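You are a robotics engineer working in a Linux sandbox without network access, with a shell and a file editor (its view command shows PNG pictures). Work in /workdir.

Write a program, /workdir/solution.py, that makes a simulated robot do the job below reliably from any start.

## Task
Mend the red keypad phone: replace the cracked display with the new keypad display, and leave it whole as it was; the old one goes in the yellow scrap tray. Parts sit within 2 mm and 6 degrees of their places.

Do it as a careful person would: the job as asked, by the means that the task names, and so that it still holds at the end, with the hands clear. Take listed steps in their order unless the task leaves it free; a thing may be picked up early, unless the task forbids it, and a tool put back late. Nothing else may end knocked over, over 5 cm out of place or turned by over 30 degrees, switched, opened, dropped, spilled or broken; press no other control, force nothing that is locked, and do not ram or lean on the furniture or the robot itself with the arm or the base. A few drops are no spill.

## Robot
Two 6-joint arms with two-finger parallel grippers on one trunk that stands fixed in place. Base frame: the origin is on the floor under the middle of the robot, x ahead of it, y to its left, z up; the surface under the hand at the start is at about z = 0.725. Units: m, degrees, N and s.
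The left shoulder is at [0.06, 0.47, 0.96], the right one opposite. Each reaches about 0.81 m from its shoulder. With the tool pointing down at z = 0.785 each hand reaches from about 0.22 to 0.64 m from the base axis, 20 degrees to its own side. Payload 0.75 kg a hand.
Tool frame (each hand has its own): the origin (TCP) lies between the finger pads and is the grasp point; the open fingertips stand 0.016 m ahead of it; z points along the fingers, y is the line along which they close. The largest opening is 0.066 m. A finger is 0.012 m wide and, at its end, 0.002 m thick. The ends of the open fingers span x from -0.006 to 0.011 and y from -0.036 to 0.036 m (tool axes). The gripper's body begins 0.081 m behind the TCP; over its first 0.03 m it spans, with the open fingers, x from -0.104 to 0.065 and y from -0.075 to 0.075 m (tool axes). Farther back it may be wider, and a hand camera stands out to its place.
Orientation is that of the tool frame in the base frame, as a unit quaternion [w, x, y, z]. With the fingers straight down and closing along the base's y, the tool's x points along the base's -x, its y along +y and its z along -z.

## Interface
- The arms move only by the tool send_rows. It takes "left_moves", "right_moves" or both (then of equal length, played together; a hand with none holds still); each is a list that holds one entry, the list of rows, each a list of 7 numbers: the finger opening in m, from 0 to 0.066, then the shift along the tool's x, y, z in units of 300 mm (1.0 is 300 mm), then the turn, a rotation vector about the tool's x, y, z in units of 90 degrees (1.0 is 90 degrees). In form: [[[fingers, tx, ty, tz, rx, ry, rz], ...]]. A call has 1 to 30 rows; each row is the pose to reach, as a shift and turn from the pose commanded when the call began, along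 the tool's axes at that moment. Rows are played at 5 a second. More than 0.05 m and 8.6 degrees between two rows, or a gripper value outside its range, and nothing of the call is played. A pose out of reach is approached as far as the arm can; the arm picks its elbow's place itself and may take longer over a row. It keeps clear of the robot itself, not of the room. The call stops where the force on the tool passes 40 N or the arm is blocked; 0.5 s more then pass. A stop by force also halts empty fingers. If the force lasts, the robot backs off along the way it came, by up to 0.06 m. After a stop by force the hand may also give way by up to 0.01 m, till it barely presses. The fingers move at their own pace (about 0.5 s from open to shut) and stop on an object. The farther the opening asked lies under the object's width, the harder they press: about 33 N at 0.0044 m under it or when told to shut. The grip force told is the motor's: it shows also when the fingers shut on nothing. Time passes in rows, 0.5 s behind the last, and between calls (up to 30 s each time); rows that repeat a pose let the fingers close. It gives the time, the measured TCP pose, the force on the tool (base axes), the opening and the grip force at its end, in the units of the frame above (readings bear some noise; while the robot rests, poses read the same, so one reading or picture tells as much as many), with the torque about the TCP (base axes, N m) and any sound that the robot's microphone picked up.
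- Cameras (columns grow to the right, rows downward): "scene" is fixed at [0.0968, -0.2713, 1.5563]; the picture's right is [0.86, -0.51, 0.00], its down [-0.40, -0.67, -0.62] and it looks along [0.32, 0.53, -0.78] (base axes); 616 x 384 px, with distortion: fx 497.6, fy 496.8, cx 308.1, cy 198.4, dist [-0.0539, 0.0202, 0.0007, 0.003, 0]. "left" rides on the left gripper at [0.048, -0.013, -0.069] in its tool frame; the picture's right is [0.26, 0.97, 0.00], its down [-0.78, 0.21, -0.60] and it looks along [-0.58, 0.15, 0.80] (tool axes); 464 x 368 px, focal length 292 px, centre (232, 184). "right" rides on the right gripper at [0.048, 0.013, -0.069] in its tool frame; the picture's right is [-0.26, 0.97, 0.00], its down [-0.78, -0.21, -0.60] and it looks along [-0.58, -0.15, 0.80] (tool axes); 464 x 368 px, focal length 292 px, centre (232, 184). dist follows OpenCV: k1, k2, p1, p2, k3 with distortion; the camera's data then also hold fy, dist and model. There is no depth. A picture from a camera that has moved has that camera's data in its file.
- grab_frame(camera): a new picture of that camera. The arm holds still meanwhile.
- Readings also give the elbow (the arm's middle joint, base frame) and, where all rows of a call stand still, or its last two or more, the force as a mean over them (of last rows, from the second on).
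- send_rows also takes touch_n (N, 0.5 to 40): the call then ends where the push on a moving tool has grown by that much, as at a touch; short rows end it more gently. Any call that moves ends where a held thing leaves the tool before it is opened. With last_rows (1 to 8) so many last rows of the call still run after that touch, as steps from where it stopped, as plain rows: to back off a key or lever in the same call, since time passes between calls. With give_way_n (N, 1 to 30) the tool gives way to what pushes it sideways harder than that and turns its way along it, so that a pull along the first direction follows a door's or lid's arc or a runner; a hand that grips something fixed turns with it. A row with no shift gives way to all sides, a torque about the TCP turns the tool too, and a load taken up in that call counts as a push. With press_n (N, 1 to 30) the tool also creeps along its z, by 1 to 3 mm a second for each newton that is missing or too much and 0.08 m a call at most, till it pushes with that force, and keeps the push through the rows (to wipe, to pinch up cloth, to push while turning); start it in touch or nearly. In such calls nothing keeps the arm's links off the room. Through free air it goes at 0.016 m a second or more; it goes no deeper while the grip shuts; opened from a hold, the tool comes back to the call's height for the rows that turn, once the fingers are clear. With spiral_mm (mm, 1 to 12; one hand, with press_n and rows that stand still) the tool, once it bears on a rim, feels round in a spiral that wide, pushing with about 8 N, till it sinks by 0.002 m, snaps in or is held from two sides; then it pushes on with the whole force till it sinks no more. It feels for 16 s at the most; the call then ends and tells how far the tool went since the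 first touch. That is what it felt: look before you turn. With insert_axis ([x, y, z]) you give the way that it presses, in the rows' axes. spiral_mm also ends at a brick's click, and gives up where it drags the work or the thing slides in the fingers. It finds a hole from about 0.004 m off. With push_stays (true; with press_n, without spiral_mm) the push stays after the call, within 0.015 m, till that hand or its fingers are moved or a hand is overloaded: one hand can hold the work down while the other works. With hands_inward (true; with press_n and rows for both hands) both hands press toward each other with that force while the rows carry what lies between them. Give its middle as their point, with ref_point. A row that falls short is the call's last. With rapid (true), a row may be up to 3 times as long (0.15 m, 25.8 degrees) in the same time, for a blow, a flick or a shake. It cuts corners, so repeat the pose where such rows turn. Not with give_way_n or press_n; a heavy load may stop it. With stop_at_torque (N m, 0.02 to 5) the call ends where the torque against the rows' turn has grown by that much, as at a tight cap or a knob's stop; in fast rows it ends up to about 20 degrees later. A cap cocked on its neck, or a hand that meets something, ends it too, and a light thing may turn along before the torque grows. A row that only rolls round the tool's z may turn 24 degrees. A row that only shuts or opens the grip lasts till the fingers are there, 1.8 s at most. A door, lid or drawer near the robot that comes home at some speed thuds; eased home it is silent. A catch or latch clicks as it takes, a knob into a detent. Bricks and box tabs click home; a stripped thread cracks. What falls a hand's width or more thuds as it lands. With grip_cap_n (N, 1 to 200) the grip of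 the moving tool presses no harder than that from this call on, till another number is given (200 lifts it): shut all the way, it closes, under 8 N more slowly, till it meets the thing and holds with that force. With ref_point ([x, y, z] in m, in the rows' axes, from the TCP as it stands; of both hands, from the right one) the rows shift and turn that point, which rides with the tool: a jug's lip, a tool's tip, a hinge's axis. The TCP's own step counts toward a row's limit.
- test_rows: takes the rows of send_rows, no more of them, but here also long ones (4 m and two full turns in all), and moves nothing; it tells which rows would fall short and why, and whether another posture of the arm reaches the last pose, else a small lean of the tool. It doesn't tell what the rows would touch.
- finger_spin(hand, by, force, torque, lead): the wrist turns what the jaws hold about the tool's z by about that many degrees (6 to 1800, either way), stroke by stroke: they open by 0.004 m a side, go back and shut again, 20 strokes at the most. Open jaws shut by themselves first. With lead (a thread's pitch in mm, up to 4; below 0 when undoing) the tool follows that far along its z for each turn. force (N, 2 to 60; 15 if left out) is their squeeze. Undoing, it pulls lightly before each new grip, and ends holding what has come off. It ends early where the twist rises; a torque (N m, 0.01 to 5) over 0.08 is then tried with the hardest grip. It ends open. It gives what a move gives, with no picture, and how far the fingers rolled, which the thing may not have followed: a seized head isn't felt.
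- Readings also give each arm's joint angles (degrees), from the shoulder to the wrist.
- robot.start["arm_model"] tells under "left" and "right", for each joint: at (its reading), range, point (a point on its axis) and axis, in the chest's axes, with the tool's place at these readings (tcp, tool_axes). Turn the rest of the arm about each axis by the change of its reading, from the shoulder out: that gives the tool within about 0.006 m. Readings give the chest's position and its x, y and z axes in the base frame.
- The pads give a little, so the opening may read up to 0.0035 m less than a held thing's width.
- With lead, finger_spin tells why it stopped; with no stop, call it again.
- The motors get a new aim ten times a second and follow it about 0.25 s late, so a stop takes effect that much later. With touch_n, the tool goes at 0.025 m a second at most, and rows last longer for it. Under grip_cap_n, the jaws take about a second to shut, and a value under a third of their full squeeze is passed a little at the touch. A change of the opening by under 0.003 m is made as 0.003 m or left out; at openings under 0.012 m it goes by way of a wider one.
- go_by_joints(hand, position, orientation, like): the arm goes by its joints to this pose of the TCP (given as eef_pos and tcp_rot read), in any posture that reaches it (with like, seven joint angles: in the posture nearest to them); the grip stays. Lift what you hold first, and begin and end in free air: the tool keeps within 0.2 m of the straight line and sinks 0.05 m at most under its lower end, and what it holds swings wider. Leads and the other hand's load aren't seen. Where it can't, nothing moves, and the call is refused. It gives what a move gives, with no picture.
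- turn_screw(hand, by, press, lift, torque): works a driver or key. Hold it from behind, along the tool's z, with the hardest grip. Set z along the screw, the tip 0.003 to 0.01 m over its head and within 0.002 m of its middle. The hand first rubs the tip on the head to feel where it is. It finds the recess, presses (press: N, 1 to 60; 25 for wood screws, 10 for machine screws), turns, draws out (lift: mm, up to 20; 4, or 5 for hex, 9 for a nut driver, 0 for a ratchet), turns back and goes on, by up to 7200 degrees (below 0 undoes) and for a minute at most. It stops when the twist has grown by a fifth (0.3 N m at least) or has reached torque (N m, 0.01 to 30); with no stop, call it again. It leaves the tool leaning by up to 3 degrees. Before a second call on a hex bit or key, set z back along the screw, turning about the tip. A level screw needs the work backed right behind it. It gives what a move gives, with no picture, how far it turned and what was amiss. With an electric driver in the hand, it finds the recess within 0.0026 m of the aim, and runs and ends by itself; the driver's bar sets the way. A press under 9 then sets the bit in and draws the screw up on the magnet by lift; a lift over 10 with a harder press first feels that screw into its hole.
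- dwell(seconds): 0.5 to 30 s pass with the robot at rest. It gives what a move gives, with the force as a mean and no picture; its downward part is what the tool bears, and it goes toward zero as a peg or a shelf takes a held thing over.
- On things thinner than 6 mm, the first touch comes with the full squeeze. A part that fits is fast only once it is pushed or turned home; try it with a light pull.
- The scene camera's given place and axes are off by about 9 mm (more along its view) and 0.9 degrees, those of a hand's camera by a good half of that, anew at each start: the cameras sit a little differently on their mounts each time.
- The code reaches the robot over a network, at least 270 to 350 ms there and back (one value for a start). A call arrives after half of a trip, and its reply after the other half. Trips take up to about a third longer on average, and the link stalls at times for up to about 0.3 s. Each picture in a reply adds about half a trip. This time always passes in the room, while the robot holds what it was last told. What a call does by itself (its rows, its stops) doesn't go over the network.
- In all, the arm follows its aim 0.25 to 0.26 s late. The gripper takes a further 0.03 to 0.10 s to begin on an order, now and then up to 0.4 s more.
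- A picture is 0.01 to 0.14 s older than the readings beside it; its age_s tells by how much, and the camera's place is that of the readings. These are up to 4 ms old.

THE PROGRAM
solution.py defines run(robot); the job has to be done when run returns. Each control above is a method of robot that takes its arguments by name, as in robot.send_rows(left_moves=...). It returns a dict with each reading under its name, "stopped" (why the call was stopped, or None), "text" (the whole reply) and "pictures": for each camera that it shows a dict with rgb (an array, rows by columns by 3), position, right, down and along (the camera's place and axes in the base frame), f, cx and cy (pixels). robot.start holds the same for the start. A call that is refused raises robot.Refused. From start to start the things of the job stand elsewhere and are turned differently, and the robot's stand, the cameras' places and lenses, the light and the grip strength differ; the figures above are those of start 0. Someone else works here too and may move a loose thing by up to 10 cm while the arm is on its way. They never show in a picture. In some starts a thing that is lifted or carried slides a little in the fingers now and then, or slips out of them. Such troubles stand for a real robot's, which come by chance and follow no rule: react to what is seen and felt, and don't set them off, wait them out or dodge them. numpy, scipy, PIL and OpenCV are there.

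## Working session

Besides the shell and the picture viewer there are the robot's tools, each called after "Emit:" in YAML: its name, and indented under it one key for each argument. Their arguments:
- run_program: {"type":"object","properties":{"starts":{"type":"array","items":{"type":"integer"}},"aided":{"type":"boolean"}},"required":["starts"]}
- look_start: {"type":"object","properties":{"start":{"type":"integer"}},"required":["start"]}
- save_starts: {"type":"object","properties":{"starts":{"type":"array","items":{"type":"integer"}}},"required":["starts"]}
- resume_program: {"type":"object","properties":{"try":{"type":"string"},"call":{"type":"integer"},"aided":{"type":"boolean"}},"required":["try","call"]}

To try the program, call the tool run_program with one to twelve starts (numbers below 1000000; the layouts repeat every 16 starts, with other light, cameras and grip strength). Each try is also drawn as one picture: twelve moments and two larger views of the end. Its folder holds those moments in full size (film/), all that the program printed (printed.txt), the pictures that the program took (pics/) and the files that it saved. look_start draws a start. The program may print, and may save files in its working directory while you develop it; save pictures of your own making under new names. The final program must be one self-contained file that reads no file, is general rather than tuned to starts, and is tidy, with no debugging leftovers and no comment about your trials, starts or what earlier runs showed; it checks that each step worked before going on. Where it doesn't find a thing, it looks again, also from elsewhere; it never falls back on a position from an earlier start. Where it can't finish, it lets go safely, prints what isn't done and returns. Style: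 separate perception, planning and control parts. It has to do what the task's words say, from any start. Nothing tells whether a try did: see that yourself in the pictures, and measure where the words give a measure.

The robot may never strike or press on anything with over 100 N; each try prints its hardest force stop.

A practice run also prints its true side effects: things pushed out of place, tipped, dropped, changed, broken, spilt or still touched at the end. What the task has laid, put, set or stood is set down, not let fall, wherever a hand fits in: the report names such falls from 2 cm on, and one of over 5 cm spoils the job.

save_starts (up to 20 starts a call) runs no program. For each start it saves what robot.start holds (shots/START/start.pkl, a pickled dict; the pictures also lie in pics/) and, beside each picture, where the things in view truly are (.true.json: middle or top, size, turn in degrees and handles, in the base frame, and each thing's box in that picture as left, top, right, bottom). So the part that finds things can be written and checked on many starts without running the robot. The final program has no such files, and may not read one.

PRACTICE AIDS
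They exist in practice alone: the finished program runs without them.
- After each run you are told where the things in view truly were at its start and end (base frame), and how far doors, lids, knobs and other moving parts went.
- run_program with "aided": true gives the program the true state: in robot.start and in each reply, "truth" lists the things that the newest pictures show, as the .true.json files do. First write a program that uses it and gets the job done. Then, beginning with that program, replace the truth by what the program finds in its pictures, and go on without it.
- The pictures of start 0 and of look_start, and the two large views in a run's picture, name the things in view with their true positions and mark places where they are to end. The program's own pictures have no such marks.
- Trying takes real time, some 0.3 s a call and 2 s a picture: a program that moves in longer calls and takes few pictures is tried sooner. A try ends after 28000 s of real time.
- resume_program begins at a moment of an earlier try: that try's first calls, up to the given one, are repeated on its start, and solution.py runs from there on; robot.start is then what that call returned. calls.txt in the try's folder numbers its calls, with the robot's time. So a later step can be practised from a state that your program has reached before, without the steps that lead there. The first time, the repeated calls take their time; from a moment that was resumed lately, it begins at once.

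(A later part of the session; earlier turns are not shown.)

```bash
cd /workdir; cat src/d_job.py src/c_arm.py
```

```text
# --------------------------------------------------------------------- job

LOOKOUTS = [(0, -130), (0, 130), (0, 0), (-70, -220), (70, -220), (70, -80), (-70, -80), (-70, 80), (70, 80),
            (70, 220), (-70, 220)]
ASIDES = np.array([(0, 0), (0, 0), (0, 0), (20, 15), (-20, -15), (0, 0), (15, -25), (-15, 25)])
UNDER = {BEZEL: NEW_DISPLAY, COVER: KEYS}
FLUSH, UNSNAPPED = 0.7, 2.2
MOST_TROUBLES = 14
MOST_TROUBLES = 8  #DEV


class Repair:
    """The steps of the job, and what is known of where the loose things are."""

    def __init__(self, robot):
        self.robot = robot
        self.places = {part: part.seat for part in (COVER, KEYS, BEZEL, OLD_DISPLAY)}
        self.hands = [Hand(robot, name, self.places) for name in ("left", "right")]
        self.unsure = {NEW_DISPLAY, TRAY}
        self.flush = {}
        self.searches = 0
        self.plan = Planner(self.hands, self.places)
        self.to_do = ([(self.survey, TRAY, "find the {}"), (self.survey, NEW_DISPLAY, "find the {}")]
                      + [(self.take_off, part, "take off the {}") for part in (COVER, KEYS, BEZEL)]
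                      + [(self.scrap, OLD_DISPLAY, "lay the {} in the scrap tray")]
                      + [(self.fit, part, "fit the {}") for part in (NEW_DISPLAY, BEZEL, KEYS, COVER)])

    # Finding things

    def overviews(self):
        """Pictures of the table: the first at hand, then others with the arms in one place after another."""
        yield View(self.robot.start["pictures"]["scene"])
        for ahead, aside in ((340, 0.8), (300, 1.3), (420, 1.2), (330, 0.45)):
            for hand in self.hands:
                hand.retire(ahead, aside)
            for camera in ("scene", "left", "right"):
                yield View(self.robot.grab_frame(camera=camera)["pictures"][camera])

    def find_phone(self):
        for view in self.overviews():
            found, score = view.sweep(phone_edges, inverse(view.camera) @ shift(450, 0, TABLE_HEIGHT), 320, 4.0)[0]
            log('   scene %.2f' % score, to_six(view.camera @ found))  #DEV
            if score < 0.6:
                continue
            for hand in self.hands:
                hand.bearings = Bearings(hand.arm.kin, view.camera @ found)
            plan = self.plan.fitting(COVER, COVER.seat)
            if plan and self.bring_in(plan[0].hand):
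                return
        raise Trouble("the phone is not to be found")

    def worker(self):
        return next((hand for hand in self.hands if hand.at_work), None)

    def bring_in(self, hand):
        """Brings a hand over the phone, the other one out of its way. Tells whether it has its bearings."""
        other = next(h for h in self.hands if h is not hand)
        log('USE', hand.name)  #DEV
        if not hand.at_work:
            other.retire()
        if other.bearings.sightings and not hand.bearings.sightings:
            hand.bearings = Bearings(hand.arm.kin, other.bearings.bench)
        first = not hand.bearings.sightings and not other.bearings.sightings
        for point, distance in (((0, 0, 0), 110), ((0, 45, 0), 150), ((0, -45, 0), 130)):
            tip = self.plan.viewpoint(hand, point, distance)
            if tip is not None:
                hand.go_and_look(tip)
                vice = hand.find_bench(first) if hand.calibrate() else None
                if vice is not None:
                    tip = inverse(vice) @ hand.tip()
                    allowance = np.inf if first else 3 if hand.bearings.sightings else 35
                    if np.linalg.norm((apply(vice, VICE.points) - VICE.points)[:, :2], axis=1).max() > allowance:
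                        self.follow(shift(*vice[:2, 3]) @ turn(z=heading(vice)))
                    hand.take_bearings(tip)
                    return True
        hand.retire()
        return False

    def follow(self, moved):
        """Takes the bench's frame along with a vice that has moved; the mat and what lies on it stay behind."""
        log('FOLLOW', to_six(moved))  #DEV
        for hand in self.hands:
            hand.bearings.follow(moved)
        self.plan.mat = inverse(moved) @ self.plan.mat
        self.places.update({thing: inverse(moved) @ where for thing, where in self.places.items() if not in_phone(where)})

    def use(self, hand):
        if not hand.at_work and not self.bring_in(hand):
            raise Trouble(f"the {hand.name} hand does not get its bearings")

    def locate(self, thing):
        """Where a thing is. If that is in doubt, it is looked for from one place after another, each time a little aside."""
        if thing not in self.unsure:
            return self.places[thing]
        others = [where for other, where in self.places.items() if other not in self.unsure and not in_phone(where)
                  and TRAY not in (thing, other) and (thing, other) != (OLD_DISPLAY, NEW_DISPLAY)]
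        aside, self.searches = ASIDES[self.searches % len(ASIDES)], self.searches + 1
        for point in ([self.places[thing][:2, 3]] if thing in self.places else []) + LOOKOUTS:
            point = point + aside
            hands = sorted(self.hands, key=lambda hand: not hand.at_work)
            hand = next((hand for hand in hands if self.plan.viewpoint(hand, (*point, 0), 130) is not None), None)
            if hand is None:
                continue
            self.use(hand)
            tip = self.plan.viewpoint(hand, (*point, 0), 130)
            if tip is None:
                continue
            hand.go_and_look(tip)
            view = hand.picture()
            where = spot(view, inverse(hand.camera()), thing, point, others)
            dev_save(view); dev_true(view, thing)  #DEV
            if where is not None:
                self.unsure.discard(thing)
                self.places[thing] = where
                return where
        raise Trouble(f"the {thing.name} is not to be found")

    def confirm(self, hand, thing, guess, span=6):
        """Looks at a thing from where the hand is. Tells whether it was seen near `guess`."""
        where = hand.measure(thing, guess, RESTING, (span, span, 0))
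        self.places[thing] = guess if where is None else where
        if where is None:
            self.unsure.add(thing)
        return where is not None

    # Handling things

    def reach_for(self, part, plan):
        """Brings a hand over a part as `plan` has it; returns the grip and the place to go to, or None and None.

        The plan is made anew once that hand has its bearings, and whenever the part is seen to lie otherwise.
        """
        for tries in range(6):
            expected = self.locate(part)
            grip, place = plan(part, expected) or (None, None)
            if grip is None:
                return None, None
            if not grip.hand.at_work:
                self.use(grip.hand)
                continue
            log('PLAN', plan.__name__, part.name, grip.hand.name, 'pinch', (part.pinches + part.back_pinches).index(grip.pinch), 'lean', grip.lean, 'z %.1f' % grip.tip[2, 3], 'op %d' % grip.opening, to_six(place)[[0, 1, 5]], *self.plan.note)  #DEV
            where = self.places[part] = grip.hand.hover(part, expected, grip)
            if part is not NEW_DISPLAY and height_over_seat(part, where) < 1.4:
                self.flush.setdefault(part, corner_heights(part, where))
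            if alike(where, expected, np.array([3.5, 3.5, 3, 4, 4, 6]) * max(1, tries - 1)):
                return grip, place
        raise Trouble(f"the {part.name} is never seen the same way twice")

    def take(self, part, grip):
        try:
            grip.hand.take(part, self.places[part], grip)
        except Snag:
            self.plan.snags.append(grip.on(self.places[part]))
            raise
        self.plan.snags.clear()

    def flush_of(self, part):
        """How a part's corners read when it is home, as the first close look in the phone has told."""
        return self.flush.get(OLD_DISPLAY if part is NEW_DISPLAY else part, 0.3)

    def height(self, part):
        return height_over_seat(part, self.places[part], self.flush_of(part))

    def put_down(self, hand, place):
        part = hand.held
        if not self.confirm(hand, part, hand.set_down(place), 8):
            raise Trouble(f"the {part.name} is not where it was set down")

    def pass_on(self, part, giver):
        """Turns a part over by passing it to the other hand. Returns that hand's grip, and the spot to lay the part on."""
        grip, place = self.plan.taking(part, giver, giver.pinch) or (None, None)
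        if grip is None:
            raise Trouble(f"no hand can take the {part.name} over")
        where, taker = self.plan.meeting(giver, grip), grip.hand
        log('PLAN taking', part.name, taker.name, 'pinch', part.pinches.index(grip.pinch), 'lean', grip.lean, to_six(place)[[0, 1, 5]], *self.plan.note)  #DEV
        giver.rise(TRAVEL_HEIGHT + 40)
        giver.jump_to(giver.bearings.posture_for(where @ inverse(giver.grasp), WRIST_UP))
        try:
            taker.take_over(part, giver.see_held(), grip)
        except Trouble:
            taker.stand_back()
            raise
        giver.at_work, taker.at_work, self.places[part] = False, True, place
        giver.stand_back()
        return grip, place

    def park(self, part):
        """Lays a part face up on a free spot of the mat. If it cannot be taken, something that hems it in is moved instead."""
        neighbours = self.plan.in_the_way(part)
        for moved in [part] + neighbours if len(self.plan.snags) < 3 else neighbours + [part]:
            for hand in self.hands:
                if face_down(self.locate(moved)) and not hand.bearings.sightings:
                    self.use(hand)
            grip, place = self.reach_for(moved, self.plan.parking)
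            if grip:
                self.take(moved, grip)
                if face_down(self.places[moved]):
                    grip, place = self.pass_on(moved, grip.hand)
                grip.hand.carry(place)
                self.put_down(grip.hand, place)
                break
        if not grip or moved is not part:
            raise Trouble(f"no hand can lay the {part.name} aside")

    def pick_up(self, part, plan):
        """Takes a part in the grip that `plan` gives; where there is none, by way of the mat."""
        for _ in range(3):
            grip, _ = self.reach_for(part, plan)
            if grip:
                self.take(part, grip)
                return grip
            self.park(part)
        raise Trouble(f"no hand can take the {part.name} where it has to go")

    # The steps: each looks at how things stand and does what is left, so it can be taken again

    def survey(self, thing):
        if not self.worker():
            self.find_phone()
        self.locate(thing)

    def take_off(self, part):
        where = self.locate(part)
        if where[2, 3] > 3 or slant(where) > 3 or face_down(where):
            self.park(part)

    def scrap(self, part):
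        if in_tray(part, self.locate(part), self.locate(TRAY)):
            return
        hand = self.pick_up(part, self.plan.scrapping).hand
        place = self.plan.place_in_tray(part, hand)
        for _ in range(2):
            if place is None:
                raise Trouble(f"the {part.name} cannot be laid in the tray from this grip")
            hand.carry(place)
            if not self.confirm(hand, TRAY, self.places[TRAY], 12):
                raise Trouble("the scrap tray is not where it was")
            aimed, place = place, self.plan.place_in_tray(part, hand)
            if place is not None and np.abs(gap(place, aimed)).max() < 15:
                break
        self.put_down(hand, aimed if place is None else place)
        self.confirm(hand, TRAY, self.places[TRAY], 12)
        if not in_tray(part, self.places[part], self.locate(TRAY)):
            raise Trouble(f"the {part.name} is not in the tray")

    def fit(self, part):
        """Puts a part in the phone. One that only seems to stand high is left to the next snap to decide."""
        if UNDER.get(part) in self.unsure:
            self.take_off(part)
            self.fit(UNDER[part])
        grip, most = None, UNSNAPPED if part.rails else FLUSH
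        for _ in range(3):
            if near_seat(part, self.locate(part)) and not (grip and self.height(part) < most):
                grip = self.reach_for(part, self.plan.fitting)[0]
            if grip and self.height(part) < most:
                break
            grip = self.pick_up(part, self.plan.fitting)
            self.places[part] = grip.hand.see(part, grip.hand.insert(self.flush_of(part)))
            log('      released', corner_heights(part, self.places[part]) - self.flush_of(part), 'flush', self.flush_of(part))  #DEV
        allowed = UNSNAPPED
        if part.rails and self.height(part) < UNSNAPPED:
            allowed = 1.5 * FLUSH if grip.hand.press(part, self.places[part], grip) else FLUSH
            self.places[part] = grip.hand.see(part, self.places[part])
            log('      pressed', allowed, corner_heights(part, self.places[part]) - self.flush_of(part))  #DEV
        if self.height(part) > allowed:
            if part.rails:
                self.unsure.add(UNDER[part])
            raise Trouble(f"the {part.name} does not go home")

    # Keeping at it

    def unload(self):
        """Frees the working hand: puts what it still holds back where it took it, and rises."""
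        hand = self.worker()
        if hand and hand.held:
            part = hand.held
            self.unsure.add(part)
            if hand.holds():
                hand.travel(self.places[part] @ inverse(hand.grasp))
                self.places[part] = hand.set_down(self.places[part])
            else:
                self.places[part] = hand.let_go()
        if hand:
            hand.rise()

    def carry_out(self):
        troubles, smooth = 0, True
        while self.to_do and troubles <= MOST_TROUBLES:
            step, thing, _ = self.to_do[0]
            dev_step(self)  #DEV
            try:
                self.unload()
                if not smooth and self.worker():
                    self.bring_in(self.worker())
                step(thing)
                self.to_do.pop(0)
                self.plan.mishaps.clear()
                smooth = True
            except (Trouble, np.linalg.LinAlgError) as trouble:
                print(f"trouble: {trouble}")
                log('TROUBLE', trouble); dev_truth(self)  #DEV
                troubles, smooth = troubles + 1, False
                self.unsure.add(thing)
                self.plan.mishaps += [hand.tip() for hand in self.hands if hand.at_work]

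    def withdraw(self):
        for _ in range(3):
            try:
                self.unload()
                if self.worker():
                    self.worker().retire()
                return
            except Trouble as trouble:
                print(f"trouble: {trouble}")


def run(robot):
    robot = Robot(robot)  #DEV
    repair = dev_resume(robot) or Repair(robot)  #DEV
    #FINAL repair = Repair(robot)
    try:
        repair.carry_out()
    except Exception: import traceback; log(traceback.format_exc())  #DEV
    finally:
        repair.withdraw()
    for _, thing, words in repair.to_do:
        print("not done:", words.format(thing.name))
    log('END', 'DONE' if not repair.to_do else 'NOT DONE', 'calls', robot.calls, 'real %d' % (time.time() - _BEAT[1]))  #DEV


# ----------------------------------------------------------------- control

class Arm:
    """Moves one arm in the frame of its own readings, making up for its soft joints.

    A joint hangs off its command by as much as its load makes it sag, and its friction
    lets it follow only once the command is a further way (the slack) beyond that.
    """

    SAG = np.array([0.0, 1.15, 1.1, 4.0, 1.2, 0.0])  # degrees for each kg m
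    SLACK = np.array([0.3, 0.19, 0.44, 0.17, 0.14, 0.31])  # degrees
    LOADED_SLACK = np.array([0.0, 0.56, 0.0, 0.0, 0.0, 0.0])  # degrees for each kg m
    STIFFNESS = np.array([1.0, 4.1, 3.0, 0.6, 1.6, 0.5])  # N m for each degree

    def __init__(self, robot, name):
        self.robot, self.name = robot, name
        self.kin = Kinematics(robot.start, name)
        self.fingers = WIDE_OPEN
        self.snaps = 0
        self.take_reading(robot.start)
        self.command, self.doubt = self.tip, 10.0
        self.rest()

    def rest(self):
        self.aim, self.sense = self.joints, np.zeros(6)

    def take_reading(self, reply):
        w, x, y, z = reply[self.name + "_tcp_rot"]
        tool = pose(Rotation.from_quat([x, y, z, w]).as_matrix(), np.array(reply[self.name + "_eef_pos"]) * 1000)
        self.tip = tool @ TIP
        self.joints = self.kin.joints_for(self.tip, np.array(reply[self.name + "_joint angles"])[self.kin.moving])
        self.opening = reply[self.name + "_opening"] * 1000
        self.snaps += any(line.startswith("heard") and "snap" in line for line in reply["text"].splitlines())
        self.force = np.array(reply[self.name + "_ft_force"]); self.reply = reply  #DEV
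        if extra(reply) and reply["time_s"] > 0: log('      TEXT', extra(reply))  #DEV

    def call(self, control, **arguments):
        try:
            reply = control(**arguments)
        except self.robot.Refused as refusal:
            raise Trouble(f"a move was refused ({refusal})") from refusal
        self.take_reading(reply)
        return reply

    def command_for(self, joints, sense=0.0, force=(0.0, 0.0, 0.0)):
        """The pose to command for the joints to reach these angles, each moving the way that `sense` tells."""
        loads = self.kin.loads(joints)
        slack = self.SLACK + self.LOADED_SLACK * np.abs(loads)
        push = self.kin.torques(joints, force) / self.STIFFNESS
        return self.kin.forward(joints - self.SAG * loads + sense * slack + push)

    def play(self, tips, **options):
        """Commands these poses of the fingertips, one to a row; a step too long for a row is split."""
        steps = []
        for last, tip in zip([self.command] + tips, tips):
            steps += between(last, tip, 40.0, 7.0)
        while steps:
            back = TIP @ inverse(self.command)
            sixes = [to_six(back @ tip @ inverse(TIP)) for tip in steps[:30]]
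            rows = [[self.fingers / 1000, *(six[:3] / 300).tolist(), *(six[3:] / 90).tolist()] for six in sixes]
            reply = self.call(self.robot.send_rows, **{self.name + "_moves": [rows]}, **options)
            self.command, steps = steps[len(rows) - 1], steps[len(rows):]
            if not self.check(reply):
                return False
        return True

    def check(self, reply):
        """Whether a move went its whole way. Only a thing that is let go of may end it early."""
        if not reply["stopped"] and "out of reach" not in reply["text"]:
            return True
        self.command, self.doubt = self.command_for(self.joints), 10.0
        self.rest()
        if self.fingers > 0 and "left the tool" in reply["text"]:
            return False
        raise Trouble(f"a move ended early ({reply['stopped'] or 'out of reach'})")

    def set_fingers(self, opening, **options):
        self.fingers = min(float(opening), WIDE_OPEN)
        self.play([self.command] * 3, **options)

    def relax(self):
        """Takes off whatever the arm pushes with."""
        self.play([self.command_for(self.joints)] * 2)
        self.rest()

    def jump(self, tip, like):
        """Goes through free air by the joints, into the posture nearest to `like`."""
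        tool = tip @ inverse(TIP)
        x, y, z, w = Rotation.from_matrix(tool[:3, :3]).as_quat().tolist()
        reply = self.call(self.robot.go_by_joints, hand=self.name, position=(tool[:3, 3] / 1000).tolist(),
                          orientation=[w, x, y, z], like=np.insert(like, 2, 0.0).tolist())
        self.command, self.doubt = tip, 0.1
        self.rest()
        self.check(reply)

    def move(self, goals, pace, free):
        """Goes in straight lines through sets of joint angles and ends with every joint in the middle of its slack.

        What a move that ends in free air misses by tells how far the commanded pose is mistaken.
        """
        last, tips = self.joints, []
        for goal in goals:
            for step in between(self.kin.forward(last), self.kin.forward(goal), pace, 4.5):
                joints = self.kin.joints_for(step, last)
                tips.append(self.command_for(joints, np.clip((joints - last) / 0.04, -1, 1)))
                last = joints
            tips.append(tips[-1])
        whole = self.play(tips + [self.command_for(last)])
        self.rest()
        if free and whole:
            miss = to_six(inverse(self.kin.forward(last)) @ self.tip)
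            gain, most = self.doubt / (1 + self.doubt), 2 * (1 + self.doubt)
            self.command = self.command @ to_pose(gain * np.clip(miss, -most, most))
            self.doubt = gain + 0.02

    def approach(self, joints):
        """Comes to joint angles anew from behind and above, since a joint that hardly moves ends anywhere in its slack.

        The way back in is gone by the joints, which is more exact than rows are.
        """
        tip = self.kin.forward(joints)
        outward = unit(apply(tip, self.kin.wrist) - self.kin.shoulder)
        self.move([self.kin.joints_for(shift(*((0, 0, 3) - 2.5 * outward)) @ tip, joints)], 8.0, True)
        for sense in (np.clip((joints - self.joints) / 0.04, -1, 1), 0.0):
            self.jump(self.command_for(joints, sense), joints)

    def trace(self, path, forces):
        """Goes through a path of joint angles while it pushes with the given forces (N, base axes)."""
        tips = []
        for joints, force in zip(path, forces):
            self.sense = np.clip(self.sense + (joints - self.aim) / 0.04, -1, 1)
            self.aim = joints
            tips.append(self.command_for(joints, self.sense, force))
        self.play(tips)
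```

```bash
cd /workdir; cat src/b_plan.py
```

```text
# ---------------------------------------------------------------- planning

class Trouble(Exception):
    """A step did not work out."""


class Snag(Trouble):
    """The fingers did not get hold of a part."""


MAT = patch(-108, 108, 230, 2)
PADS = [patch(-18, 18, 17, -95)] + [patch(x - 15, x + 15, 13, y) for x in (-50, 50) for y in (100, 185)]
GROUND = [Solid(patch(-999, 999, 999), -4.0), Solid(MAT, 0.0)] + [Solid(pad, 7.0) for pad in PADS]
FIXTURE = [Solid(patch(-80, 80, 42), 11.5), Solid(patch(-68.5, 68.5, 17), 23.4), Solid(patch(-55.6, 55.6, BODY_HALF), 28.3)]
TRAY_INSIDE, TRAY_FLOOR = TRAY.solid.holes[0][1], 4.0
TRAY_BOTTOM = Solid(TRAY.solid.area, TRAY_FLOOR)
GRIPPER_FACE = np.array([(x, y, -97.0) for x in np.linspace(-107.4, 62, 8) for y in np.linspace(-75, 75, 7)])
STAND_FRONT, STAND_TOP = 210.0, 836.0
LEANS, LOOSE_LEANS = range(-12, 37, 3), range(-36, 49, 6)
DEEPEST_FOOT, LEAST_BITE, RELEASE = 0.3, 1.2, 7.0
WRIST_UP, STANDOFF = -60.0, 60.0


def hand_pose(lean, yaw=0.0):
    """Fingers down and leaning ahead, with the camera on the far side."""
    return turn(z=yaw) @ turn(y=-lean) @ turn(x=180)


def alike(a, b, most=(25, 25, 6, 8, 8, 15)):
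    """Whether two poses differ by less than `most` (mm and degrees)."""
    return bool((np.abs(gap(a, b)) < most).all())


def in_phone(where):
    return bool(abs(where[0, 3]) < 60 and abs(where[1, 3]) < 30 and where[2, 3] > 20)


def near_seat(part, where):
    """Whether a part lies in or just on its place in the phone."""
    return alike(where, part.seat, (4, 3, 6, 6, 6, 8))


def in_tray(part, where, tray):
    return covers(TRAY.solid.area, apply(inverse(tray) @ where, part.corners), 1.0).all()


def corner_heights(part, where):
    """How far the corners of a part stand above its place in the phone: the near two, then the far two."""
    return apply(inverse(part.seat) @ where, part.corners[:4])[:, 2]


def height_over_seat(part, where, flush=0.0):
    """How far a part's highest corner stands above `flush`; infinite unless the part is lined up with its place."""
    off = np.abs(to_six(inverse(part.seat) @ where))
    return (corner_heights(part, where) - flush).max() if off[:2].max() < 1.5 and off[5] < 4 else np.inf


def beside_tray(where, tray):
    """Whether a part lies so close by the tray that the rim may hide some of it."""
    middle = (inverse(tray) @ where)[:3, 3]
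    return middle[2] < 30 and covers(TRAY.solid.area, middle, 35.0) and not covers(TRAY.solid.area, middle, 0.0)


def box_round(points, margin=0.0):
    return np.array([points[:, :2].min(0) - margin, points[:, :2].max(0) + margin])


def overlap(a, b):
    return (a[0] < b[1]).all() and (b[0] < a[1]).all()


def room_for(thing, where):
    """Boxes on the mat that a thing needs: for itself with its tab, and for the fingers that grip it."""
    length, width = thing.size[:2] / 2
    near, far = (-18, 12) if slant(where) < 6 else (-length - 20, length + 15)
    return (box_round(apply(where, block(min(thing.tab, 0) - length - 3, max(thing.tab, 0) + length + 3, width + 3, 0, 0))),
            box_round(apply(where, block(near, far, width + 12, 0, 0))))


def stand_clearance(tip):
    face = apply(tip, GRIPPER_FACE)
    return np.maximum(face[:, 0] - STAND_FRONT, face[:, 2] - STAND_TOP).min()


class Grip:
    """How a hand holds a part: `tip` is the pose of the fingertips in the part's frame; they come `play` clear of each side."""

    def __init__(self, hand, pinch, lean, yaw, foot, play):
        self.hand, self.pinch, self.lean, self.foot = hand, pinch, lean, foot
        self.tip = pinch.frame @ shift(z=foot + FINGER_HALF * abs(np.sin(np.radians(lean)))) @ hand_pose(lean, yaw)
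        self.opening = min(pinch.width + 2 * play, WIDE_OPEN)

    def on(self, where, height=0.0):
        """The pose of the fingertips on a part that lies at `where`, or `height` over it on their way down."""
        tip = (level(where) if slant(where) < 2.5 else where) @ self.tip
        return shift(*(height * unit((0, 0, 1) - tip[2, 1] * tip[:3, 1]))) @ tip


class Planner:
    """Chooses hands, grips and places. All poses are in the bench's frame."""

    def __init__(self, hands, places):
        self.hands, self.places = hands, places
        self.mat = shift()
        self.snags = []  # fingertip poses in which a grip has failed
        self.mishaps = []  # fingertip poses in which the present step has gone wrong in any way
        self.note = ()  #DEV

    def strain(self, hand, tips):
        """A cost for poses that near the end of the arm's reach or the robot's stand, roll the wrist far, or have failed."""
        kin, costs, sides = hand.arm.kin, [], set()
        failed = sum(np.abs(tip - other)[:2, 3].max() < 15 and np.abs(tip - other)[:3, :3].max() < 0.15
                     for tip in tips for other in self.mishaps)
        for tip in tips:
            tip = hand.bearings.bench @ tip
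            spare = kin.spare_reach(tip)
            clear = stand_clearance(tip) if spare >= 8 else -1
            if clear < 0:
                return np.inf
            swing = kin.swing(tip)
            sides.add(swing < 0)
            costs.append(max(0, 55 - spare) ** 2 / 80 + max(0, 20 - clear) ** 2 / 40 + max(0, abs(swing) - 100) / 4)
        return max(costs) + 12 * (True in sides) + 40 * (len(sides) - 1) + 8 * failed

    @staticmethod
    def reaches(hand, tip, margin=4.0):
        """Whether a hand gets to a pose with its joints `margin` off their stops."""
        kin = hand.arm.kin
        joints = hand.bearings.posture_for(tip)
        arrives = np.abs(to_six(inverse(tip) @ hand.bearings.tip(joints))).max() < 0.1
        within = (joints > kin.range[:, 0] + margin).all() and (joints < kin.range[:, 1] - margin).all()
        return arrives and within and stand_clearance(kin.forward(joints)) > 4

    def cheapest(self, options, margin=4.0, allowed=lambda result: True):
        """Of options (cost, hand, fingertip poses, result), the result of the cheapest that is allowed and within reach."""
        ranked = [(cost + (0 if hand.at_work else 6) + self.strain(hand, tips), hand, tips, result)
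                  for cost, hand, tips, result in options]
        for cost, hand, tips, result in sorted(ranked, key=lambda option: option[0])[:2000]:
            if cost < np.inf and allowed(result) and all(self.reaches(hand, tip, margin) for tip in tips):
                self.note = ('cost %.1f' % cost, 'spare', [int(hand.arm.kin.spare_reach(hand.bearings.bench @ t)) for t in tips], 'clear', [int(stand_clearance(hand.bearings.bench @ t)) for t in tips], 'swing', [int(hand.arm.kin.swing(hand.bearings.bench @ t)) for t in tips])  #DEV
                return result
        return None

    def clearance(self, points, part, margin=1.5):
        """How high the lowest of these points stands over whatever is under it, leaving out `part`."""
        placed = [(shift(), FIXTURE), (self.mat, GROUND)] + [
            (thing.upright(where), [thing.solid] + [TRAY_BOTTOM] * (thing is TRAY))
            for thing, where in self.places.items() if thing is not part]
        return min(solid.clearance(local, margin).min()
                   for where, solids in placed for local in [apply(inverse(where), points)] for solid in solids)

    def grounded(self, part, where):
        """A part's pose, raised by as much as it seems to be sunk into what it lies on."""
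        return shift(z=np.clip(-self.clearance(apply(where, part.corners), part, -1.5), 0, 3)) @ where

    def finger_room(self, part, where, grip, opening=None):
        """How high the open fingers stand over what lies round a part; the gripper's body must stay well clear."""
        tip = grip.on(where)
        if self.clearance(apply(tip, GRIPPER_FACE), part, 12.0) < 8:
            return -np.inf
        return self.clearance(apply(tip, finger_points(opening or grip.opening, (0, 4, 10, 20, 35, 55))), part)

    def snags_at(self, tip):
        return sum(np.linalg.norm((tip - snag)[:2, 3]) < 9 and abs(tip[:3, 1] @ snag[:3, 1]) > 0.8 for snag in self.snags)

    def grips(self, part, where):
        """The grips across a part's middle, with their costs, in which it can be taken from where it is."""
        seated, rests = near_seat(part, where), self.grounded(part, where)
        for hand, lean, yaw, play in itertools.product(self.hands, LEANS, (0, 180), (9.0,) if seated else (5.5, 3.5)):
            grip = Grip(hand, part.pinches[0], lean, yaw, part.foot, play)
            if self.strain(hand, [grip.on(where)]) == np.inf or self.snags_at(grip.on(where)) > (2 if seated else 0):
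                continue
            if seated or (slant(where) < 6 and not face_down(where) and self.finger_room(part, rests, grip) > -0.8):
                yield (lean - 10) ** 2 / 40 + 4 * (play < 5), grip

    def loose_grips(self, part, where):
        """The best few grips of each kind, with their costs, for a part that leans or is hemmed in."""
        rests = self.grounded(part, where)
        for hand, pinch, yaw in itertools.product(self.hands, part.pinches_at(where), (0, 180)):
            options = []
            for lean, play in itertools.product(LOOSE_LEANS, (5.0, 3.0)):
                deepest = Grip(hand, pinch, lean, yaw, DEEPEST_FOOT, play)
                tip = deepest.on(where)
                strain = self.strain(hand, [tip])
                room = self.finger_room(part, rests, deepest) if strain < np.inf else -np.inf
                if room > -6:
                    foot = DEEPEST_FOOT + max(0.0, 0.7 - room)
                    cost = (15 * max(0.0, 3.0 - (part.flank - foot)) + max(0.0, 2.0 - room) + 8 / play + 25 * self.snags_at(tip)
                            + (lean - 10) ** 2 / 80 + 30 * abs(tip[2, 1]) + np.linalg.norm(pinch.frame[:2, 3]) / 3)
                    options.append((cost + strain, cost, Grip(hand, pinch, lean, yaw, min(foot, part.flank - LEAST_BITE), play)))
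            for _, cost, grip in sorted(options, key=lambda option: option[0])[:8]:
                if self.reaches(hand, grip.on(where)):
                    yield cost, grip

    def free_spots(self, part, origin):
        """Free places on the mat, with their costs; that grows with the way from `origin`."""
        onto_mat = inverse(self.mat)
        rooms = [room_for(thing, onto_mat @ where) for thing, where in self.places.items()
                 if thing is not part and not in_phone(where)]
        solid = PADS + [box_round(apply(onto_mat, VICE.points), 3.0)] + [body for body, _ in rooms]
        crowding, needs = part.size[0] / 9, room_for(part, shift())
        for x, y in itertools.product(range(-80, 81, 10), range(-207, 209, 5)):
            body, fingers = (box + (x, y) for box in needs)
            if (covers(MAT, body, 0.01).all() and not any(overlap(body, box) or overlap(fingers, box) for box in solid)
                    and not any(overlap(body, box) for _, box in rooms)):
                yield np.hypot(x - origin[0], y - origin[1]) / 25 + (crowding if y < 0 else 0), self.mat @ shift(x, y)

    def in_the_way(self, part):
        """The loose parts that leave the fingers no room round a part."""
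        room = room_for(part, self.places[part])[1]
        return [other for other, where in self.places.items()
                if other not in (part, TRAY) and not in_phone(where) and not in_tray(other, where, self.places[TRAY])
                and overlap(room, room_for(other, where)[0])]

    @staticmethod
    def at_seat(part, tip):
        return [part.seat @ tip, part.seat @ turn(y=part.tilt) @ tip]

    def laying(self, part, grips, origin, strict):
        """Of grips, each with its cost and the poses it has to reach first, the best to lay a part on the mat, and the spot.

        If `strict`, only spots count from which the part can later be taken where it has to go.
        """
        spots = list(self.free_spots(part, origin))
        onward = self.scrapping if part is OLD_DISPLAY else self.fitting

        @functools.lru_cache(None)
        def leads_on(index):
            return onward(part, spots[index][1]) is not None

        def allowed(result):
            grip, index = result
            room = self.finger_room(part, spots[index][1], grip, grip.pinch.width + RELEASE)
            return room > -0.5 and (not strict or leads_on(index))

        plan = self.cheapest(((cost + far, grip.hand, tips + [spot @ grip.tip], (grip, index))
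                              for cost, grip, tips in grips for index, (far, spot) in enumerate(spots)), allowed=allowed)
        return plan and (plan[0], spots[plan[1]][1])

    def parking(self, part, where):
        """A grip in which to take a part, and a spot on the mat where it is to lie face up."""
        if face_down(where):
            return self.giving(part, where)
        seated = near_seat(part, where)
        origin, back = (0, 0) if seated else where[:2, 3], seated and part is not OLD_DISPLAY
        grips = list(self.grips(part, where))
        plan = self.laying(part, [(cost, grip, [grip.on(where)] + back * self.at_seat(part, grip.tip))
                                  for cost, grip in grips], origin, True)
        if plan is None:
            grips = [(cost, grip, [grip.on(where)]) for cost, grip in (*grips, *self.loose_grips(part, where))]
            plan = self.laying(part, grips, origin, True) or self.laying(part, grips, origin, False)
        return plan

    def giving(self, part, where):
        """A grip on a part that lies face down from which the other hand can take it over, and where that lays it."""
        taking = functools.lru_cache(None)(functools.partial(self.taking, part))
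        grip = self.cheapest(((cost, grip.hand, [grip.on(where)], grip) for cost, grip in self.loose_grips(part, where)),
                             allowed=lambda grip: taking(grip.hand, grip.pinch))
        return grip and (grip, taking(grip.hand, grip.pinch)[1])

    def taking(self, part, giver, given):
        """A grip for the other hand on the face of a part that `giver` holds at the pinch `given`, and a spot to lay it on."""
        hand = next(hand for hand in self.hands if hand is not giver)
        grips = [((lean - 10) ** 2 / 80 + np.linalg.norm(pinch.frame[:2, 3]) / 3 + max(0, 30 - pinch.distance(given)) / 2,
                  Grip(hand, pinch, lean, yaw, DEEPEST_FOOT, 6.0), [])
                 for pinch in part.pinches if pinch.distance(given) > 18 and pinch.width > 20
                 for lean in LOOSE_LEANS if lean >= 0 for yaw in (0, 180)]
        return self.laying(part, grips, (0, 0), True) or self.laying(part, grips, (0, 0), False)

    def meeting(self, giver, grip):
        """A pose in the air, midway between the arms, in which the part that `giver` holds faces the hand of `grip`."""
        taker, bench = grip.hand, grip.hand.bearings.bench
        side, options = np.sign(taker.arm.kin.shoulder[1]), []
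        for height, rise, spin in itertools.product((150, 220), (0, 20), range(0, 360, 30)):
            where = inverse(bench) @ shift(min(bench[0, 3], 400), 0, bench[2, 3] + height) @ turn(x=side * (rise - 90)) @ turn(z=spin)
            tips = ((giver, where @ inverse(giver.grasp)), (taker, where @ shift(z=STANDOFF) @ grip.tip), (taker, where @ grip.tip))
            ease = min(self.ease(hand, tip) for hand, tip in tips)
            options.append((min(ease, 25) - height / 20 + rise / 5 + 5 * tips[2][1][2, 0], ease, where))
        _, ease, where = max(options, key=lambda option: option[0])
        self.note = ('ease %.1f' % ease, to_six(where))  #DEV
        if ease < 8:
            raise Trouble("the hands cannot meet")
        return where

    @staticmethod
    def ease(hand, tip):
        """How far (degrees) an arm with its wrist bent up is from its stops and from a straight wrist; 0 where it may not be."""
        kin, joints = hand.arm.kin, hand.bearings.posture_for(tip, WRIST_UP)
        if np.abs(gap(hand.bearings.tip(joints), tip)).max() > 0.1 or apply(tip, GRIPPER_FACE)[:, 2].min() < 55:
            return 0.0
        return min(*(joints - kin.range[:, 0]), *(kin.range[:, 1] - joints), -joints[4] - 15, 100 - abs(joints[3]))

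    def fitting(self, part, where):
        """A grip in which a part can be both taken and fitted, and its place in the phone."""
        return self.cheapest((cost, grip.hand, [grip.on(where)] + self.at_seat(part, grip.tip), (grip, part.seat))
                             for cost, grip in self.grips(part, where))

    def tray_poses(self, part, tip):
        """Poses, with their costs, in which a part held so stands on the tray's floor with the fingers clear of its rim."""
        tray = self.places[TRAY]
        fingers = apply(tip, finger_points(part.size[1] + 6, (0, 20)))
        for yaw, pitch in itertools.product(range(-180, 180, 12), (0, 8, 16)):
            turned = turn(z=yaw) @ turn(y=-pitch * np.sign(tip[0, 0]))
            low, high = box_round(apply(turned, np.vstack([part.corners, fingers])))
            margin = (TRAY_INSIDE - (high - low) / 2).min()
            lift = TRAY_FLOOR - apply(turned, part.corners)[:, 2].min()
            yield pitch / 2 + max(0, 8 - margin), tray @ shift(*(-(low + high) / 2), lift) @ turned

    def scrapping(self, part, where):
        """A grip in which a part can be both taken and laid in the tray, and its place there."""
        return self.cheapest((cost + more, grip.hand, [grip.on(where), place @ grip.tip], (grip, place))
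                             for cost, grip in self.grips(part, where) for more, place in self.tray_poses(part, grip.tip))

    def place_in_tray(self, part, hand):
        tip = inverse(hand.grasp)
        return self.cheapest(((cost, hand, [place @ tip], place) for cost, place in self.tray_poses(part, tip)), 1.5)

    def viewpoint(self, hand, point, distance):
        """A pose from which the hand's camera sees a point ahead of the fingers."""
        ahead, back = -heading(hand.bearings.bench), shift(0.47 * distance - 5, 0, -distance)
        poses = (((lean - 20) ** 2 / 60 + abs(yaw) / 8, shift(*point) @ hand_pose(lean, ahead + yaw) @ back)
                 for lean in range(5, 61, 5) for yaw in range(-60, 61, 15))
        return self.cheapest((cost, hand, [tip], tip) for cost, tip in poses)
```

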